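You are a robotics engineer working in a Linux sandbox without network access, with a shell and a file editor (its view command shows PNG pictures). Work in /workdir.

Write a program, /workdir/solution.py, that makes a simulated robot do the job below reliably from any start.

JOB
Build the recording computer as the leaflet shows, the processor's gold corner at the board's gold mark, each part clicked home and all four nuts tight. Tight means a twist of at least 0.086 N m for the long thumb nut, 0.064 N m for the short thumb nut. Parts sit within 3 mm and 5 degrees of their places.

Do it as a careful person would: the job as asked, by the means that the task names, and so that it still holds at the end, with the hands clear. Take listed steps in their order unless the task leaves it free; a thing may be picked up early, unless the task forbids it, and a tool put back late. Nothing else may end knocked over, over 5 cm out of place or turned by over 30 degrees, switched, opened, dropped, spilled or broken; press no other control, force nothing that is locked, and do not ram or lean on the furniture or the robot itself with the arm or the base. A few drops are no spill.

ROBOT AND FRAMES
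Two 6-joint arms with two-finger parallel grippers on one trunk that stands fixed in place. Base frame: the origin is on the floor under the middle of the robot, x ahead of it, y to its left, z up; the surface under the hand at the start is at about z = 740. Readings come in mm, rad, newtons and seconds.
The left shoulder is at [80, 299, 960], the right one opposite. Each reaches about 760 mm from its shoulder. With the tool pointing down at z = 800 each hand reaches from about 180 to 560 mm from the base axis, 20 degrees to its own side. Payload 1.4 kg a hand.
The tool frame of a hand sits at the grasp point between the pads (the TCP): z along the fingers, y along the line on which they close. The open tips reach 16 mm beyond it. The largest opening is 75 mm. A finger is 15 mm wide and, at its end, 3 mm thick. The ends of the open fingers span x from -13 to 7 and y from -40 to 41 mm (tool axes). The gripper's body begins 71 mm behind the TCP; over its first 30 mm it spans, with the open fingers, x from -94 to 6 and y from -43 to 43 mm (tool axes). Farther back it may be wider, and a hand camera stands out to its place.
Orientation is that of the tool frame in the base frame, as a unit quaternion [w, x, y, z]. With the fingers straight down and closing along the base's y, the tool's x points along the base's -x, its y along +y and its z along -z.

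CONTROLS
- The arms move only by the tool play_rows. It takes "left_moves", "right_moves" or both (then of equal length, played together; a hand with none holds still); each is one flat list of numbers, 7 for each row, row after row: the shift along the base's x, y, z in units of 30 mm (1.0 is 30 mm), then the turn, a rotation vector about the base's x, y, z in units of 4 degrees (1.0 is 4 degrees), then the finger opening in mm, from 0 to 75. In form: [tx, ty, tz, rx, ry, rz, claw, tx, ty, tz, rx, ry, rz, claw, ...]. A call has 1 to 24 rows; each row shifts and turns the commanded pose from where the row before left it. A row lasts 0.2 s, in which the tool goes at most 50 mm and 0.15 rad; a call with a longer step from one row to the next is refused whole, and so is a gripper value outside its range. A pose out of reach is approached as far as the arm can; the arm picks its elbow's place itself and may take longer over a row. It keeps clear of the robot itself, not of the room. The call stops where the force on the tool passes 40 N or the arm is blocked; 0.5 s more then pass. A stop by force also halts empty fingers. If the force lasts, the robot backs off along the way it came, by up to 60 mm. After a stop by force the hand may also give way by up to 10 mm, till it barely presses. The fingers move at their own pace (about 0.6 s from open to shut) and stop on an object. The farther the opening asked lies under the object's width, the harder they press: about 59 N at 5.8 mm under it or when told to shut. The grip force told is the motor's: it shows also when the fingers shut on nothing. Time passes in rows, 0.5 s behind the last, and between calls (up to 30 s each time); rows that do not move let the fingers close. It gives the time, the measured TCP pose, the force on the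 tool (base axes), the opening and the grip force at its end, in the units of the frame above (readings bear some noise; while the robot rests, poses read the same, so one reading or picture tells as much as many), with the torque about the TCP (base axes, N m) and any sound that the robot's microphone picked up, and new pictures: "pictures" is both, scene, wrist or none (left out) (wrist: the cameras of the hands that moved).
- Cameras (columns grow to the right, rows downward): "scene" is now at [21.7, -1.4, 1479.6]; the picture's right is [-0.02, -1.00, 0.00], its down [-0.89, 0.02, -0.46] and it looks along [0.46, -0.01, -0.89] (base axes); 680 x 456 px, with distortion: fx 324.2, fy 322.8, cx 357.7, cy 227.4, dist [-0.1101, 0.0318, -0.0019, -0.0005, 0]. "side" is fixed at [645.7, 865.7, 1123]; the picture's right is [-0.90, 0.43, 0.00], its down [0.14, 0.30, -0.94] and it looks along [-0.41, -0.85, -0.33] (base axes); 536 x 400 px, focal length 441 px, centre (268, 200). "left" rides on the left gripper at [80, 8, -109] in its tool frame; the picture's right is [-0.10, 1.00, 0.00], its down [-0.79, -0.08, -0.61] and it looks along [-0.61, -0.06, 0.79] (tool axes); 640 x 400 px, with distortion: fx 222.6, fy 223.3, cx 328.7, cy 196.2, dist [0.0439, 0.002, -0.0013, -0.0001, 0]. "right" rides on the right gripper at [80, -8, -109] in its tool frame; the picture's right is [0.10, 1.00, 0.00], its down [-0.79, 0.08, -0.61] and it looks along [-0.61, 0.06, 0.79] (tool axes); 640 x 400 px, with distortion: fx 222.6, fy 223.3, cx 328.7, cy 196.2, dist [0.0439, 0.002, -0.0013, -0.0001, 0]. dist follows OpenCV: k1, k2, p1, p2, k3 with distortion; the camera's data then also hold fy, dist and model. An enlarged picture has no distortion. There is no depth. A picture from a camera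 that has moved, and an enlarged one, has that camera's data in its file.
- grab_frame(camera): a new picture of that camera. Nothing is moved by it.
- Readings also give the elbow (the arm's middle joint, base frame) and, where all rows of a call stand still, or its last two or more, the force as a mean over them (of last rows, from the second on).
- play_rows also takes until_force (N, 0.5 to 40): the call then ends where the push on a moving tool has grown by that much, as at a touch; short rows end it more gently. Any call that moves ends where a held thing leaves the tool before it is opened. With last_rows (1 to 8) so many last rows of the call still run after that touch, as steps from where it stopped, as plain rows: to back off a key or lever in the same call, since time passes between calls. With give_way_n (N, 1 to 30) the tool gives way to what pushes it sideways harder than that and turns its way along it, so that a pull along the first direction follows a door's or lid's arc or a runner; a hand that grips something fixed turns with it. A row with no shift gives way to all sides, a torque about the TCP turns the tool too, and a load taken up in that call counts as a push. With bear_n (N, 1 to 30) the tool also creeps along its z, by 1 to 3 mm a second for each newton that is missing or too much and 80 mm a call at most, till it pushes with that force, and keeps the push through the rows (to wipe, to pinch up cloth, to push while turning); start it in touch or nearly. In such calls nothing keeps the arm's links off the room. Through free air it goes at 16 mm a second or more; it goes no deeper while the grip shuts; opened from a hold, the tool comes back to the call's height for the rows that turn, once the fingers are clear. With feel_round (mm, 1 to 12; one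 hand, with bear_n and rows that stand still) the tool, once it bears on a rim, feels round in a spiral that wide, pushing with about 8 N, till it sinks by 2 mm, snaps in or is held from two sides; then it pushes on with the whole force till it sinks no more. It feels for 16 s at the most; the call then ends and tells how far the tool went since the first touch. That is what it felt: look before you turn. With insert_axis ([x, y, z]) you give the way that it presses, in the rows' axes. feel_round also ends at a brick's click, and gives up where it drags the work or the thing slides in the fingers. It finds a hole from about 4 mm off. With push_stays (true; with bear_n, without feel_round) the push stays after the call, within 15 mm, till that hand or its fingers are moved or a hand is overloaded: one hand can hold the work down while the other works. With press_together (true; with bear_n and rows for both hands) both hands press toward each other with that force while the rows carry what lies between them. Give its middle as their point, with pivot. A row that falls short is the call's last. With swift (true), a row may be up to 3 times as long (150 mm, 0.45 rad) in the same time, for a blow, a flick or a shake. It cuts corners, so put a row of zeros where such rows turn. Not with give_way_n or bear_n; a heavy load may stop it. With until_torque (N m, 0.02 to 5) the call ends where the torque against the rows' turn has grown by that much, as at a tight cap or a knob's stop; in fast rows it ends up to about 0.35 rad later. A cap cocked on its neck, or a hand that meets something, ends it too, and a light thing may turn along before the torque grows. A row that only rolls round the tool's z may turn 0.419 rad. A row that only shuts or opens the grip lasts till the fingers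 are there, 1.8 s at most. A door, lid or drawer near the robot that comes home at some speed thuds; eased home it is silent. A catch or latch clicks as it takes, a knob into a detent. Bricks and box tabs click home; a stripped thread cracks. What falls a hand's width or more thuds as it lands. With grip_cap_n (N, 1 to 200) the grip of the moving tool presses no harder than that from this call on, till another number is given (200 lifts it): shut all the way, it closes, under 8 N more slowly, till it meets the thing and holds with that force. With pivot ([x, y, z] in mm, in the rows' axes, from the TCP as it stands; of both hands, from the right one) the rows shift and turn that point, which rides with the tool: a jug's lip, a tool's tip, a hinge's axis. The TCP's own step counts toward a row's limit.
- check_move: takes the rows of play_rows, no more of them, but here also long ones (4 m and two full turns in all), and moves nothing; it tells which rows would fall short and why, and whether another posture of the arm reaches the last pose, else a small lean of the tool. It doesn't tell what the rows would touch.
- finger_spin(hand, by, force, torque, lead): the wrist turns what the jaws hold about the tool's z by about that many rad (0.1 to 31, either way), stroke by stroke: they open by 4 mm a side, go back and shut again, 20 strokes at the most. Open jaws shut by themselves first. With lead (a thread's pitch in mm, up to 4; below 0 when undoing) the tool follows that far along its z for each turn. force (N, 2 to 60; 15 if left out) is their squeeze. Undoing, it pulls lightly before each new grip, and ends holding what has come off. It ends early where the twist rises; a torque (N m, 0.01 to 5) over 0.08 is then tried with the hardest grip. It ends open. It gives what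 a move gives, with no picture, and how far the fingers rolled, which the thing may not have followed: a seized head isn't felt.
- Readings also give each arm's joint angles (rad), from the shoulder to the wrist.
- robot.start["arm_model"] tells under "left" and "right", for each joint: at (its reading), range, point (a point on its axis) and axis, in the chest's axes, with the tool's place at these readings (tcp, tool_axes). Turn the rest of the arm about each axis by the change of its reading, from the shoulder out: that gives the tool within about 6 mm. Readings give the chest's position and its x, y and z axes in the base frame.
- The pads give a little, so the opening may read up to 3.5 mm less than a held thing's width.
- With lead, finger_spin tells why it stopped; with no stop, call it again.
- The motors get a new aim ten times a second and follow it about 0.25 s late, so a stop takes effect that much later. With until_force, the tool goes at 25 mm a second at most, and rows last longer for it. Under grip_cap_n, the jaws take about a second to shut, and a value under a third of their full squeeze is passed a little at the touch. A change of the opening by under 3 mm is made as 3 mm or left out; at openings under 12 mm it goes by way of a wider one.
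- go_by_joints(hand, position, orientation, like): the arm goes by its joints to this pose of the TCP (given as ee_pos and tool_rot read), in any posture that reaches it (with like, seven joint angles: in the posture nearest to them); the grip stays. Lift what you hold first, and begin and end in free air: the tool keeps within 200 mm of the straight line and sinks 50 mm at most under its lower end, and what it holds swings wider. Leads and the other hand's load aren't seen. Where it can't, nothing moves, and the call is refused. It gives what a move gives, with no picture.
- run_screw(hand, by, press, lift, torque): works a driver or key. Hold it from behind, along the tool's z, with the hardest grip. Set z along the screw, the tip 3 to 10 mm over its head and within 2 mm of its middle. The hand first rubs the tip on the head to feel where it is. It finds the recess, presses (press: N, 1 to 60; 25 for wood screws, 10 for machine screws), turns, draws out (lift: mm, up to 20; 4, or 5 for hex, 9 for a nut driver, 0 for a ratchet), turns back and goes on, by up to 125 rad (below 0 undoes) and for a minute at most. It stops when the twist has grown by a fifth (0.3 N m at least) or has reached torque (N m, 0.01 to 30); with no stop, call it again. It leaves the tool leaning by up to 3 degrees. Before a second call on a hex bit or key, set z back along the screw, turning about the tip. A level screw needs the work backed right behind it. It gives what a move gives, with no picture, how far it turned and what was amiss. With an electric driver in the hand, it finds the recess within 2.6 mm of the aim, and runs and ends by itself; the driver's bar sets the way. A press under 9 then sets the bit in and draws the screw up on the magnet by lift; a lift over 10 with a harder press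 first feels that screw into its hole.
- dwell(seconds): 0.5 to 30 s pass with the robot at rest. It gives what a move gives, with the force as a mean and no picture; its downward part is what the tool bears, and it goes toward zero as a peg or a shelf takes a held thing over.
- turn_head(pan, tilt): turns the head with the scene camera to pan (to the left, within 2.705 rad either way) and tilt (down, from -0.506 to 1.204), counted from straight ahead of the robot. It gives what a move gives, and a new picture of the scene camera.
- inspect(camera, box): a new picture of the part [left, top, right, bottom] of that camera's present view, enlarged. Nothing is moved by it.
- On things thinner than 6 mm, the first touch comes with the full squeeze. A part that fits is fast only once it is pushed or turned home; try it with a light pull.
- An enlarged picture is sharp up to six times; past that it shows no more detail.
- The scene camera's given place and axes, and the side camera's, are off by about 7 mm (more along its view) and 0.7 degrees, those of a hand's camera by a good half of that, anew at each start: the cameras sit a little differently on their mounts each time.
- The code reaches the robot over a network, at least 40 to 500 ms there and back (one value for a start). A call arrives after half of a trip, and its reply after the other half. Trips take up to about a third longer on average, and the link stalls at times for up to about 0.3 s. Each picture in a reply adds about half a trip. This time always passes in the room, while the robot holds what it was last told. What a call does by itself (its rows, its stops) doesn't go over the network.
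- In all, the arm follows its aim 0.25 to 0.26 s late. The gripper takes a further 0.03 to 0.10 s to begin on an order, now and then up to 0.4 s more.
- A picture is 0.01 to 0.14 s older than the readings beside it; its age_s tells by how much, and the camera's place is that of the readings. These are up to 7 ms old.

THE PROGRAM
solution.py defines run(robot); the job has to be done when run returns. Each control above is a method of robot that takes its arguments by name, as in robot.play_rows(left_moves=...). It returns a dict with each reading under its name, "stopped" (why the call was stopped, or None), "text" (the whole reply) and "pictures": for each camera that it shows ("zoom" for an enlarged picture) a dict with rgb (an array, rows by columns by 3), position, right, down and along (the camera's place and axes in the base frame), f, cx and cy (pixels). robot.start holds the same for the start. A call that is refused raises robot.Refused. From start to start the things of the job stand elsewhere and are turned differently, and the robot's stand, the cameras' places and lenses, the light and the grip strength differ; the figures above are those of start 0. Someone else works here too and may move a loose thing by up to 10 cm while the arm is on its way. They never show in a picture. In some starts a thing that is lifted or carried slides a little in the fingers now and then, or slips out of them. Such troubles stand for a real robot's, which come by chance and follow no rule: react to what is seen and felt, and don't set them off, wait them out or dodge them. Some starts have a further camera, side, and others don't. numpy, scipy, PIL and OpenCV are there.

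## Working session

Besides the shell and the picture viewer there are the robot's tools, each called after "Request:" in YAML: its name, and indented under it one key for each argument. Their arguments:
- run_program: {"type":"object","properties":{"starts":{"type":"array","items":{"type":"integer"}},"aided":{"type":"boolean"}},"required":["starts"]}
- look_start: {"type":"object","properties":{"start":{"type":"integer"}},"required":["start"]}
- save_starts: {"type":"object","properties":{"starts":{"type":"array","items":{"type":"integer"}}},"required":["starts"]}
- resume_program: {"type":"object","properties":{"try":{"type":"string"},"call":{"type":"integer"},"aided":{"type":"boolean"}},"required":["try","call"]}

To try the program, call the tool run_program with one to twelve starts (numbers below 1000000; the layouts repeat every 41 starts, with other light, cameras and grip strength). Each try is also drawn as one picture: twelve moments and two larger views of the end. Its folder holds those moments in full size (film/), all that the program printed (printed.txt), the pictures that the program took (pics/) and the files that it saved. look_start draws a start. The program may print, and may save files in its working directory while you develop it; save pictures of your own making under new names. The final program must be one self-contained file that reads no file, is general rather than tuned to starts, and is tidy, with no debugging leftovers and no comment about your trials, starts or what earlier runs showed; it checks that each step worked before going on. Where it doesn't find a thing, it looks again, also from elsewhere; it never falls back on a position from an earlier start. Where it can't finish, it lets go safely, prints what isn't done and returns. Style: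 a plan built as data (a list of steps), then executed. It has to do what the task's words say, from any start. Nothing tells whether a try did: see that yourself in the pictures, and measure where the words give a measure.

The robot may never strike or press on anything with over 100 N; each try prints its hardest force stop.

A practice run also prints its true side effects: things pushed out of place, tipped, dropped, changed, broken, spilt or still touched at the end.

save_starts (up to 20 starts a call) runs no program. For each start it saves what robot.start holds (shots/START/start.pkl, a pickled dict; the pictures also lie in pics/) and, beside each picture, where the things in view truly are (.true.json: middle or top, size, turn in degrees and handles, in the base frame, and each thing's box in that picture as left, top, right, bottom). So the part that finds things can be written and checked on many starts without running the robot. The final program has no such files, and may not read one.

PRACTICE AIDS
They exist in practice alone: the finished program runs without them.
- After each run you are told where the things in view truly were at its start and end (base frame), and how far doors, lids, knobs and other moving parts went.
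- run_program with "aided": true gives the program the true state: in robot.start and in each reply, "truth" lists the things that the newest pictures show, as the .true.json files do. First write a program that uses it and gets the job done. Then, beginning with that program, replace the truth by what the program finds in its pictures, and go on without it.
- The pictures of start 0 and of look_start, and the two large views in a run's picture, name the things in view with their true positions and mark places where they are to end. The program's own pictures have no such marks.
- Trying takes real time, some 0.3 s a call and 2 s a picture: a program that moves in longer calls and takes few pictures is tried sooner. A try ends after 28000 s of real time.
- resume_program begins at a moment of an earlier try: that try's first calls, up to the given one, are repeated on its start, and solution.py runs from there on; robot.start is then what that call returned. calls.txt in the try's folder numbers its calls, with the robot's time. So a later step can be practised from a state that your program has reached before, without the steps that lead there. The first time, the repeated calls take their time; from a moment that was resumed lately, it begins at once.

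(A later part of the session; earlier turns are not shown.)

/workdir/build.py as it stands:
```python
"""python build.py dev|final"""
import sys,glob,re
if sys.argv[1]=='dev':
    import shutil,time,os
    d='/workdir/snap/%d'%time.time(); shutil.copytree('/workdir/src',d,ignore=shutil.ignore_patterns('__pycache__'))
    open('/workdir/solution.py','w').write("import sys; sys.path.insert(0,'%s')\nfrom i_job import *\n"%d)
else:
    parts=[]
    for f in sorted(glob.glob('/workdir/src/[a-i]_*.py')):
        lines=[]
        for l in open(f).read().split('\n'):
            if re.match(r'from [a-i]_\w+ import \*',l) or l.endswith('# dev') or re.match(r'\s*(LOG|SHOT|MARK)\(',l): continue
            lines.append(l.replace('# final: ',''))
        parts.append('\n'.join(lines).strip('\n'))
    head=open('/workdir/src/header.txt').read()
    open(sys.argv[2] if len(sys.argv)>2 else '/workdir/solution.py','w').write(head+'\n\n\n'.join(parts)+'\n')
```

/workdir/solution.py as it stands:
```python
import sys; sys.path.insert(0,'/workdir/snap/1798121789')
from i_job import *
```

```bash
cd /workdir && wc -l src/* && cat build.py
```

```text
      0 src/__pycache__
    257 src/a_geometry.py
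    278 src/b_models.py
    450 src/c_vision.py
    155 src/d_finding.py
     27 src/devlog.py
    324 src/e_arm.py
    219 src/f_bench.py
    264 src/g_planning.py
    360 src/h_skills.py
      6 src/header.txt
     78 src/i_job.py
   2418 totalwc: src/__pycache__: Is a directory
```

```bash
cd /workdir && cat build.py src/header.txt src/devlog.py src/a_geometry.py
```

```text
"""python build.py dev|final"""
import sys,glob,re
if sys.argv[1]=='dev':
    import shutil,time,os
    d='/workdir/snap/%d'%time.time(); shutil.copytree('/workdir/src',d,ignore=shutil.ignore_patterns('__pycache__'))
    open('/workdir/solution.py','w').write("import sys; sys.path.insert(0,'%s')\nfrom i_job import *\n"%d)
else:
    parts=[]
    for f in sorted(glob.glob('/workdir/src/[a-i]_*.py')):
        lines=[]
        for l in open(f).read().split('\n'):
            if re.match(r'from [a-i]_\w+ import \*',l) or l.endswith('# dev') or re.match(r'\s*(LOG|SHOT|MARK)\(',l): continue
            lines.append(l.replace('# final: ',''))
        parts.append('\n'.join(lines).strip('\n'))
    head=open('/workdir/src/header.txt').read()
    open(sys.argv[2] if len(sys.argv)>2 else '/workdir/solution.py','w').write(head+'\n\n\n'.join(parts)+'\n')
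"""Builds the recording computer with two arms.

The head's camera surveys the table. The hands' cameras find their own poses from the grain of the table and the
board, which corrects the arms' readings, and they find the parts by fitting their shapes to the edges in close-ups.
A planner picks the arm and the grasps for each part. PLAN, at the end, lists the steps in the leaflet's order.
"""
"""dev only: logging hooks, stripped by the build"""
import os,sys,time,numpy as np
sys.path.insert(0,'/workdir/dev')
inrun='/runs/' in os.getcwd()
state={'n':0,'rig':None,'truth':{}}
def LOG(*a):
    if inrun:
        r=state['rig']; np.set_printoptions(precision=1,suppress=True,linewidth=200)
        a=[str(x).replace('np.float64','') for x in a if x is not None and not (isinstance(x,str) and not x)]
        with open('log.txt','a') as f: f.write(' '.join(a+(['@%d/%.0f cpu%.0f'%(r.robot.n,r.readings['time'],time.process_time())] if r and not a[0].startswith('  ') else []))+'\n')
def ST(A,B):
    from a_geometry import step_to
    s=step_to(A,B); return '[%.1f %.1f %.1f|%.1f %.1f %.1f]'%tuple(np.r_[np.degrees(s[:3]),s[3:]])
def SHOT(picture,bodies,name):
    if inrun and picture is not None:
        import hook,cv2
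        r=state['rig']; state['n']+=1
        cv2.imwrite('o%04d_%d%s.jpg'%(r.robot.n,state['n']%10,name),hook.draw(picture,bodies)[...,::-1],[cv2.IMWRITE_JPEG_QUALITY,85])
def MARK(job,name):
    if inrun:
        import hook; hook.checkpoint(job,state['rig']); LOG('=====',name)
def RESUME(robot,make,plan):
    import hook
    spy=hook.Spy(robot); got=hook.restore(spy)
    worker,left=(got[0],list(plan[-got[1]:])) if got else (make(spy),list(plan))
    state['rig']=worker.rig
    return worker,left
import functools
import itertools
import math
from collections import Counter
from dataclasses import dataclass

import cv2
import numpy as np
from scipy.sparse.csgraph import dijkstra
from scipy.spatial import ConvexHull
from scipy.spatial.transform import Rotation

TABLE = 740.0
HANDS = {"left": -1, "right": 1}
X, Y, Z = np.eye(3)
PI = np.pi
rad = np.radians
norm = np.linalg.norm
from devlog import LOG, SHOT, ST, MARK, RESUME  # dev


class Trouble(Exception):
    """A move or a step did not work as planned."""


class Astray(Trouble):
    """Something is not where it was taken to be."""


# ---------------------------------------------------------------- poses (4 x 4, mm)

def shift(x=0.0, y=0.0, z=0.0):
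    T = np.eye(4)
    T[:3, 3] = x, y, z
    return T


def turn(vector):
    T = np.eye(4)
    T[:3, :3] = cv2.Rodrigues(np.array(vector, float))[0]
    return T


def turn_of(T):
    return Rotation.from_matrix(T[:3, :3]).as_rotvec()


def at(T, point):
    """The pose T, moved to a point."""
    T = T.copy()
    T[:3, 3] = point
    return T


def axes(x, y, z, point=(0, 0, 0)):
    T = shift(*point)
    T[:3, :3] = np.array([x, y, z], float).T
    return T


def inv(T):
    return axes(*T[:3, :3], -T[:3, 3] @ T[:3, :3])


def apply(T, points):
    return np.asarray(points, float) @ T[:3, :3].T + T[:3, 3]


def nudged(T, step):
    """T turned about its own origin by step[:3] and shifted by step[3:], in the outer axes."""
    return at(turn(step[:3]) @ T, T[:3, 3] + step[3:])


def about(point, T):
    """The move T, made about a point."""
    return shift(*point) @ T @ shift(*-np.asarray(point))


def step_to(A, B):
    return np.r_[turn_of(B @ inv(A)), B[:3, 3] - A[:3, 3]]


def apart(A, B):
    """Distance in mm and angle in degrees between two poses."""
    step = step_to(A, B)
    return norm(step[3:]), np.degrees(norm(step[:3]))


def unit(v):
    return v / np.maximum(norm(v, axis=-1, keepdims=True), 1e-9)


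def yaw_of(T):
    return np.arctan2(T[1, 0], T[0, 0])


def flat(x, y, yaw, z=TABLE):
    return shift(x, y, z) @ turn(Z * yaw)


def downward(yaw, tilt=0.0, point=(0, 0, 0)):
    """A tool that points down, tipped forward by a tilt."""
    return at(turn(Z * yaw) @ turn(Y * (PI - tilt)), point)


def swing(a, b):
    """The least turn that takes direction a to direction b."""
    return turn(unit(np.cross(a, b)) * np.arccos(np.clip(unit(a) @ unit(b), -1, 1)))


# ---------------------------------------------------------------- shapes

class Shape:
    """Convex solids for sight and clearance, edges for fitting, and coloured spots for telling things apart.

    A row of edges holds a point, a direction, a weight by length for searching, and a more even one for fitting.
    """

    def __init__(self, spacing=2.5):
        self.spacing = spacing
        self.solids = []
        self.corners = []
        self.rollers = []
        self.wire = np.zeros((0, 3))
        self.edges = np.zeros((0, 8))
        self.spots = {}

    def _along(self, a, b, least=1):
        count = max(least, int(round(norm(b - a) / self.spacing)))
        return a + np.outer((np.arange(count) + 0.5) / count, b - a)

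    def line(self, a, b, weight=1.0):
        a, b = np.array(a, float), np.array(b, float)
        if weight:
            length = norm(b - a)
            points = self._along(a, b, min(4, math.ceil(length)))
            weights = weight * np.array([length / self.spacing, 4 * min(length, length ** 0.4 * 2) ** 0.7]) / len(points)
            self.edges = np.vstack([self.edges, [np.r_[p, unit(b - a), weights] for p in points]])
        return self

    def loop(self, corners, weight=1.0):
        for a, b in zip(corners, np.roll(corners, 1, axis=0)):
            self.line(a, b, weight)
        return self

    def rect(self, xs, ys, z, weight=1.0):
        return self.loop([(xs[i], ys[j], z) for i, j in ((0, 0), (1, 0), (1, 1), (0, 1))], weight)

    def ring(self, x, y, z, radius, weight=1.0):
        count = max(12, int(2 * PI * radius / self.spacing))
        a = np.arange(count) * 2 * PI / count
        points = np.c_[x + radius * np.cos(a), y + radius * np.sin(a), np.full(count, z)]
        tangents = np.c_[-np.sin(a), np.cos(a), 0 * a]
        if weight:
            weights = np.tile([weight, weight * 20 * radius ** 0.4 / count], (count, 1))
            self.edges = np.vstack([self.edges, np.c_[points, tangents, weights]])
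        return self

    def solid(self, corners):
        corners = np.array(corners, float)
        hull = ConvexHull(corners)
        middle = corners.mean(0)
        self.solids.append((np.unique(hull.equations.round(5), axis=0), middle, norm(corners - middle, axis=1).max()))
        self.corners.append(corners)
        wire = [corners[hull.vertices]]
        for face, others, plane in zip(hull.simplices, hull.neighbors, hull.equations):
            for k, other in enumerate(others):
                a, b = np.delete(face, k)
                if tuple(plane) < tuple(hull.equations[other]) and plane[:3] @ hull.equations[other][:3] < 0.99:
                    wire.append(self._along(corners[a], corners[b]))
        self.wire = np.vstack([self.wire] + wire)
        return self

    def box(self, xs, ys, zs, top=1.0, sides=1.0, foot=1.0):
        """A box; top, sides and foot weigh its edges in a fit."""
        self.solid(list(itertools.product(xs, ys, zs)))
        self.rect(xs, ys, zs[1], top).rect(xs, ys, zs[0], foot)
        for x, y in itertools.product(xs, ys):
            self.line((x, y, zs[0]), (x, y, zs[1]), sides)
        return self

    def rod(self, x, y, radius, zs, top=1.0, sides=1.0, foot=1.0):
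        a = np.arange(8) * PI / 4
        self.solid([(x + radius * np.cos(t), y + radius * np.sin(t), z) for t in a for z in zs])
        self.ring(x, y, zs[1], radius, top).ring(x, y, zs[0], radius, foot)
        if sides:
            self.rollers.append((self._along(np.array([x, y, zs[0]]), np.array([x, y, zs[1]])), radius, sides))
        return self

    def paint(self, colour, xs, ys, zs, count=5):
        grid = [np.linspace(*span, count) if np.ndim(span) else [span] for span in (xs, ys, zs)]
        return self.dots(colour, list(itertools.product(*grid)))

    def dots(self, colour, points):
        self.spots[colour] = np.vstack([self.spots.get(colour, np.zeros((0, 3))), points])
        return self

    def outline(self, eye):
        """Edge points, their directions and weights as seen from an eye, with the flanks of rods."""
        rows = [self.edges]
        for axis, radius, weight in self.rollers:
            aside = unit(np.cross(Z, eye - axis[0])) * radius
            rows += [np.c_[axis + s * aside, np.tile(np.r_[Z, weight, weight * 5 / len(axis) ** 0.6], (len(axis), 1))] for s in (1, -1)]
        return np.vstack(rows)

    def hides(self, eye, points, margin=-0.1):
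        """Which points lie behind or in the shape, grown by a margin, as seen from an eye."""
        hidden = np.zeros(len(points), bool)
        length = norm(points - eye, axis=1)
        ways = (points - eye) / np.maximum(length, 1e-6)[:, None]
        for planes, middle, size in self.solids:
            depth = np.clip(ways @ (middle - eye), 0, length)
            near = np.flatnonzero(~hidden & (norm(eye + ways * depth[:, None] - middle, axis=1) < size + 2 * abs(margin)))
            if len(near):
                rate = ways[near] @ planes[:, :3].T
                rate[abs(rate) < 1e-9] = 1e-9
                meet = (margin - planes[:, :3] @ eye - planes[:, 3]) / rate
                enter = np.where(rate < 0, meet, 0).max(1)
                leave = np.where(rate > 0, meet, np.inf).min(1)
                hidden[near] = (enter < leave) & (enter < length[near] - 0.2)
        return hidden

    def distance(self, points, enough):
        """The least distance from points to the shape, exact only below `enough`."""
        least = enough
        for planes, middle, size in self.solids:
            near = points[((points - middle) ** 2).sum(1) < (size + max(least, 0)) ** 2]
            if len(near):
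                least = min(least, (near @ planes[:, :3].T + planes[:, 3]).max(1).min())
        return least

    def ball(self):
        if not hasattr(self, "_ball"):
            middle = (self.wire.max(0) + self.wire.min(0)) / 2
            self._ball = middle, norm(self.wire - middle, axis=1).max()
        return self._ball


def hidden(bodies, eye, points, margin=-0.1):
    """Which points are hidden by any of the bodies, given as (shape, pose)."""
    result = np.zeros(len(points), bool)
    for shape, T in bodies:
        back = inv(T)
        result |= shape.hides(apply(back, eye), apply(back, points), margin)
    return result


def clearance(movers, bodies, enough=12.0):
    """The least gap between two lists of bodies, exact only below `enough`."""
    least = enough
    for (a, A), (b, B) in itertools.product(movers, bodies):
        (middle_a, size_a), (middle_b, size_b) = a.ball(), b.ball()
        if norm(apply(A, middle_a) - apply(B, middle_b)) < size_a + size_b + least:
            T = inv(B) @ A
            least = b.distance(apply(T, a.wire), least)
            least = a.distance(apply(inv(T), b.wire), least)
    return least
```

```bash
cd /workdir && cat src/b_models.py
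```

```text
from a_geometry import *


# ---------------------------------------------------------------- the robot's own shapes

def pm(half, middle=0.0):
    return middle - half, middle + half


def finger_shape(side):
    """One finger, its inner face at y = 0."""
    shape = Shape(3.0)
    levels = ((16, -5, 3), (3, -17, 5.1), (-11, -33, 7.6), (-35, -72, 17), (-60, -100, 22))
    for pair in zip(levels, levels[1:]):
        shape.solid([(x, y, z) for z, back, thick in pair
                     for x, y in ((6.3, 0), (back, 0), (6.3, side * thick), (back, side * 0.6 * thick))])
    return shape


def finger_outline(opening):
    """The edges of both fingers that the hand's camera sees."""
    shape = Shape(1.0)
    outer = ((3.06, 14.4), (4.93, 3.9), (6.5, -5.1), (7.6, -11.1), (10.06, -17.1), (13.4, -25.1))
    inner = ((6.3, 16), (-4.6, 16), (-7.7, 12.9), (-16.7, 2.9), (-23, -7.1))
    for side in (1, -1):
        y = side * opening / 2
        for chain in ([(6.3, y + side * t, z) for t, z in outer], [(x, y, z) for x, z in inner]):
            for a, b in zip(chain, chain[1:]):
                shape.line(a, b)
        shape.line((6.3, y + side * 0.4, 16), (6.3, y + side * 2.4, 16), 4)
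    return shape


FINGERS = {side: finger_shape(side) for side in (1, -1)}
PALM = (Shape(8.0).box((-96, 8), pm(44), (-87, -58)).rod(-44, 0, 34, (-200, -85)).box((-85, 5), pm(40), (-280, -195))
        .box((-20, 70), pm(14), (-135, -115)).box((62, 100), pm(26), (-140, -104)))
FOREARM_SHAPE = Shape(15.0).rod(0, 0, 48, (-35, 280))
TRUNK = Shape(15.0).box((-100, 165), pm(432), (798, 866)).box((-100, 115), pm(250), (600, 800))
TABLE_TOP = Shape(400.0).box((0, 1200), pm(1000), (TABLE - 200, TABLE))


def finger_bodies(tool, opening):
    return [(shape, tool @ shift(y=side * opening / 2)) for side, shape in FINGERS.items()]


def hand_bodies(tool, opening):
    return finger_bodies(tool, opening) + [(PALM, tool)]


# ---------------------------------------------------------------- the frame with its board; z = 0 is the table

BOARD_TOP = 26.4
MEMORY_SLOTS = [(x, 41.8) for x in (-82, 82, -104, 104)]
STUDS = [(x, 50) for x in (-52, 52)]
POSTS = [(-141, -58.2), (-141, -103.1)]
BAYS = [(145, 30), (173, 30)]


def frame_shape():
    shape = Shape(4.0).box((-156, 192), pm(130), (8.6, 12.6), foot=0.3).box(pm(122), pm(122), (24.8, BOARD_TOP), foot=0.3)

    def socket(xs, ys, top):
        shape.box(xs, ys, (BOARD_TOP, top), foot=0.5)

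    for x, y in MEMORY_SLOTS:
        socket(pm(3.47, x), pm(71, y), 32.4)
    socket((-110.5, -19.5), pm(4.04, -58), 37.4)
    socket((-110.5, -83), pm(4.04, -103), 37.4)
    socket(pm(14, 82), pm(14, -82), 31.4)
    socket(pm(23.5), pm(23.5, 50), 31.4)
    for x, y in itertools.product((-18.5, 18.5), (31.5, 68.5)):
        shape.box(pm(5, x), pm(5, y), (31.4, 34.4), 0, 0, 0)
    for x, y in STUDS:
        shape.rod(x, y, 3.6, (BOARD_TOP, 40), 0.3, 0.3, 0).rod(x, y, 2, (40, 57), 0.3, 0.3, 0)
    for x, y in POSTS:
        shape.rod(x, y, 4.6, (12.6, 91.3), 0.5, 0.3, 0).rod(x, y, 2, (91.3, 102), 0.5, 0.3, 0)
    for x, y in BAYS:
        shape.box(pm(8.1, x), pm(39.8, y), (12.6, 32.6))
    shape.box(pm(42), (84, 106), (BOARD_TOP, 37), 0, 0, 0)
    shape.paint("green", (-60, 60), (-115, -15), BOARD_TOP).paint("green", (-68, -30), (20, 80), BOARD_TOP, 3)
    return shape.paint("grey", (128, 186), (-124, -50), 12.6).paint("grey", (-152, -130), (-30, 124), 12.6)


# ---------------------------------------------------------------- the parts; z = 0 is a part's lowest point

def processor_shape():
    shape = Shape(1.5).box(pm(20), pm(20), (0, 2), sides=0, foot=0.5).box(pm(19.1), pm(19.1), (2, 6.2), foot=0.3)
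    shape.line((-5.1, -19.1, 6.2), (-19.1, -5.1, 6.2), 3)
    shape.dots("gold", [(x - 17, y - 17, 6.2) for x in (0, 2, 4, 6) for y in (0, 2, 4, 6) if x + y < 8])
    return shape.paint("grey", (-5, 16), (-5, 16), 6.2)


def heat_sink_shape():
    shape = Shape().box(pm(60), pm(9), (4, 7), sides=0, foot=0.3).box(pm(28), pm(28), (7, 36.1), top=0.3)
    shape.box(pm(28), pm(28), (36.1, 41.1), foot=0).rect(pm(25.3), pm(25.3), 41.1).box(pm(18), pm(18), (0, 4), 0, 0, 0)
    for x in (-52, 52):
        shape.ring(x, 0, 7, 2.7).paint("grey", pm(4, 0.8 * x), pm(6), 7, 3)
    return shape.paint("grey", pm(23), pm(23), 41.1)


def fan_shape():
    shape = Shape().box(pm(25), pm(25), (0, 20)).ring(0, 0, 20, 23.4, 0.5)
    shape.dots("blue", [(r * np.cos(a), r * np.sin(a), 20) for r in (12, 16, 19) for a in np.arange(16) * PI / 8])
    return shape.dots("grey", [(x, y, 20) for x in (-22, 22) for y in (-22, 22)] + [(0, 0, 20)])


def chip_cooler_shape():
    shape = Shape(2.0).box(pm(18), pm(18), (5.4, 21)).box(pm(10), pm(10), (0, 5.4), 0, 0, 0)
    return shape.paint("purple", pm(16), pm(16), 21, 7)


def nut_shape(height, colour):
    shape = Shape(1.5).rod(0, 0, 10, (height - 12, height), 1, 0.5, 0.4).rod(0, 0, 5.5, (0, height - 12), 0, 0.4, 0.5)
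    shape.ring(0, 0, height, 2.25, 1.5).ring(0, 0, 0, 2.25, 1.5)
    around = [(np.cos(a), np.sin(a)) for a in np.arange(12) * PI / 6]
    rings = ((7, height), (4.5, height), (4, 0), (10, height - 6), (5.5, 0.5 * (height - 12)), (8, height - 12))
    return shape.dots(colour, [(r * c, r * s, z) for r, z in rings for c, s in around])


def memory_shape():
    shape = Shape(3.0).box(pm(3.3), pm(65.2), (6.8, 38.8)).box(pm(0.8), pm(66.7), (0, 6.8), 0, 0.3, 0.3)
    shape.rect(pm(2.4), pm(60), 39).paint("grey", 0, pm(56), 39, 12)
    for x, ys in itertools.product((-3.3, 3.3), ((-61, -25), (25, 61))):
        shape.paint("red", x, ys, (16, 35), 4)
    return shape


def card_shape(length, tongue):
    """A card; x = 0 at the hole in its tab, y = 0 in its board."""
    shape = Shape(3.0).box((-7.8, 14.5), pm(8), (62.2, 63), 2, 0, 0).ring(0, 0, 63, 3).box((14.1, 15), (-14, 6.2), (9, 63))
    return shape.box((15, length), pm(0.8), (8.5, 61), foot=0.7).box((32.7, tongue), pm(0.8), (0, 8.5), 0, 1, 1)


def graphics_shape():
    shape = card_shape(165, 119.3).box((43, 157), (-15.8, -0.8), (11, 58.5), 0.7, 0.7, 0.7)
    shape.paint("grey", (25, 158), 0.8, (15, 55), 7).paint("grey", (48, 152), -15.8, (15, 55), 7)
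    return shape.paint("grey", (48, 152), (-12, -4), 58.5)


def sound_shape():
    shape = card_shape(127, 55.8).box((54, 118), (-11, -0.8), (15, 54), 0.6, 0.6, 0.6)
    shape.box((15, 29), (-11, -0.8), (14, 54), 0.4, 0.4, 0.4)
    shape.paint("blue", (25, 122), 0.8, (15, 55), 7).paint("blue", (58, 114), -11, (18, 51), 6)
    return shape.paint("blue", (58, 114), (-9, -3), 54)


def drive_shape():
    shape = Shape(3.0).box(pm(3.5), pm(35), (0, 100), foot=0.5)
    shape.loop([(-3.55, y, z) for y, z in ((-27.6, 39.5), (27.6, 39.5), (27.6, 88.5), (-27.6, 88.5))])
    for y in (-1, 1):
        shape.paint("orange", -3.5, pm(1.5, 24.5 * y), (43, 85), 4).paint("grey", -3.5, 31.5 * y, (30, 95))
    return shape.paint("orange", -3.5, pm(22), (42, 45), 4).paint("grey", 0, pm(30), 100, 8)


# ---------------------------------------------------------------- what else stands on the table

def pin_board_shape():
    shape = Shape(4.0).box(pm(100), pm(22), (0, 10), foot=0.5)
    for x in (-75, -25, 25, 75):
        shape.rod(x, 0, 2, (10, 20), 0.2, 0, 0)
    return shape


def leaflet_shape(height):
    """The leaflet on its stand, up to a height."""
    lean = 0.27 * height
    shape = Shape(5.0).solid([(x, y, z) for y in pm(210) for x, z in ((0, 0), (lean, height), (2.2 * lean, 0))])
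    shape.line((-0.2, -210, 1), (-0.2, 210, 1))
    for y in pm(210):
        shape.line((-0.2, y, 1), (lean - 0.2, y, height), 3)
    return shape.paint("grey", 1.2, pm(204), 5, 40)


# ---------------------------------------------------------------- kinds of things

@dataclass(eq=False)
class Rest:
    """A way to lie: the side that points down, the height of what bears it, and how far it may stray from both."""
    down: np.ndarray
    height: float = 0.0
    degrees: float = 0.5
    mm: float = 0.5
    rare: bool = False
    level: tuple = (0, 0, 0)    # an axis about which it cannot lean


@dataclass(eq=False)
class Grasp:
    pose: np.ndarray            # of the tool, in the part's frame
    width: float
    cost: float


def pinch(axis, width, points, cost=0.0):
    """Grasps that close along an axis at one of the points, the best point first, with the fingers at any angle."""
    first = np.roll(axis, 1)
    for point, sign, angle in itertools.product(points, (1, -1), rad(np.arange(0, 360, 15))):
        way = apply(turn(axis * angle), first)
        pose = axes(np.cross(sign * axis, way), sign * axis, way, point) @ shift(-0.7, 0, -12)
        yield Grasp(pose, width, cost + norm(np.subtract(point, points[0])) / 40)


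@dataclass(eq=False)
class Kind:
    name: str
    shape: Shape
    colour: str                 # what gives it away in a picture
    folds: int                  # how many turns about its z leave it the same; 0 if it is round
    rests: list
    pinches: list = ()

    def resting(self, rest, yaw):
        """Its pose in that rest, with its middle over the origin."""
        T = turn(Z * yaw) @ (turn(Y * PI) if rest.down[2] > 0.99 else swing(rest.down, -Z))
        x, y, _ = apply(T, self.shape.ball()[0])
        return shift(-x, -y, TABLE + rest.height - apply(T, self.shape.wire)[:, 2].min()) @ T

    def likenesses(self):
        """The turns that leave it the same."""
        return np.array([turn(Z * a) for a in np.linspace(0, 2 * PI, self.folds or 24, endpoint=False)])

    def grasps(self):
        """Its grasps in which nothing but the pads touches it."""
        body = [(self.shape, np.eye(4))]
        return [grasp for entry in self.pinches for grasp in pinch(*entry)
                if clearance(finger_bodies(grasp.pose, grasp.width + 2), body, 1) > 0
                and clearance([(PALM, grasp.pose)], body, 6) > 5]


def block(name, length, width, height):
    return Kind(name, Shape(4.0).box(pm(length / 2), pm(width / 2), (0, height), foot=0.5), "", 2, [Rest(-Z)])


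def tumbled(*downs):
    return [Rest(down, 0, 3, 3, True) for down in downs]


def nut_rests(side):
    return [Rest(down, height, degrees) for down, degrees in ((-Z, 0.5), (Z, 0.5), (side, 3)) for height in (0, 10)]


def upright(*heights):
    return [(0, 0, z) for z in heights]


CARD_RESTS = [Rest(-Z, 8, 2, level=Y)] + [Rest(side * Y, 0, 6, 6) for side in (1, -1)] + [
    Rest(unit(side * Y + lean * Z), 3, 8, 6, True) for side in (1, -1) for lean in (0.3, -0.3)]

FRAME = Kind("frame", frame_shape(), "green", 1, [Rest(-Z, 8.6 + dz, 0.3, 15) for dz in (0, -14, 14)])
LEAFLET_FOOT = Kind("leaflet", leaflet_shape(60), "", 1, [Rest(-Z)])
LEAFLET = Kind("leaflet", leaflet_shape(320), "", 1, [Rest(-Z)])
PIN_BOARD = Kind("pin board", pin_board_shape(), "", 2, [Rest(-Z)])
MEMORY_RACK = block("memory rack", 132, 151, 14)
CARD_RACK = block("card rack", 170, 122, 16)
STAND = block("stand", 140, 90, 18)
PROCESSOR = Kind("processor", processor_shape(), "gold", 1, [Rest(-Z, 26), Rest(-Z, rare=True)] + tumbled(Z),
                 [(axis, 40, upright(4.5, 6, 7.5)) for axis in (X, Y)])
HEAT_SINK = Kind("heat sink", heat_sink_shape(), "grey", 2, [Rest(-Z)] + tumbled(Z, Y),
                 [(axis, 56, upright(26, 33)) for axis in (X, Y)])
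LONG_NUT = Kind("long nut", nut_shape(46, "grey"), "", 0, nut_rests(unit(X - 0.132 * Z)), [(Y, 20, upright(39))])
FAN = Kind("fan", fan_shape(), "blue", 4, [Rest(-Z)] + tumbled(X), [(X, 50, upright(12, 15))])
MEMORY = Kind("memory stick", memory_shape(), "red", 2, [Rest(-Z, 6.5, 3, level=X)] + tumbled(X),
              [(X, 6.6, [(0, y, z) for y in (0, 14, 35, 55) for z in (26, 32)]), (Z, 39, [(0, 0, 19.5), (0, 35, 19.5)], 1)])
CHIP_COOLER = Kind("chip cooler", chip_cooler_shape(), "purple", 4, [Rest(-Z)] + tumbled(X), [(X, 36, upright(12, 15))])
GRAPHICS = Kind("graphics card", graphics_shape(), "grey", 1, CARD_RESTS,
                [(Y, 16.6, [(x, -7.5, z) for x, z in ((76, 44), (60, 44), (95, 44), (120, 44), (145, 35))]),
                 (Z, 61, [(x, y, 30.5) for x in (90, 65, 112) for y in (0, -4)], 0.3),
                 (Z, 47.5, [(x, -8, 34.75) for x in (90, 65, 120)], 0.3)])
SOUND = Kind("sound card", sound_shape(), "blue", 1, CARD_RESTS,
             [(Y, 11.8, [(x, -5.1, z) for x, z in ((62, 44), (80, 44), (105, 35))]), (Y, 1.6, [(42, 0, 50)]),
              (Z, 52.5, [(x, y, 34.75) for x in (70, 100) for y in (0, -4)], 0.3),
              (Z, 39, [(x, -7, 34.5) for x in (70, 100)], 0.3)])
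SHORT_NUT = Kind("short nut", nut_shape(17, "gold"), "gold", 0, nut_rests(X), [(Y, 20, upright(10, 12.5))])
DRIVE = Kind("drive", drive_shape(), "orange", 1, [Rest(-Z, 5, 2, level=X)] + tumbled(X, -X),
             [(X, 7, [(0, 0, 80), (0, 0, 90), (0, 20, 80), (0, -20, 80), (0, 20, 50), (0, -20, 50), (0, 0, 20)]),
              (Y, 70, upright(80, 50), 1.5)])
```

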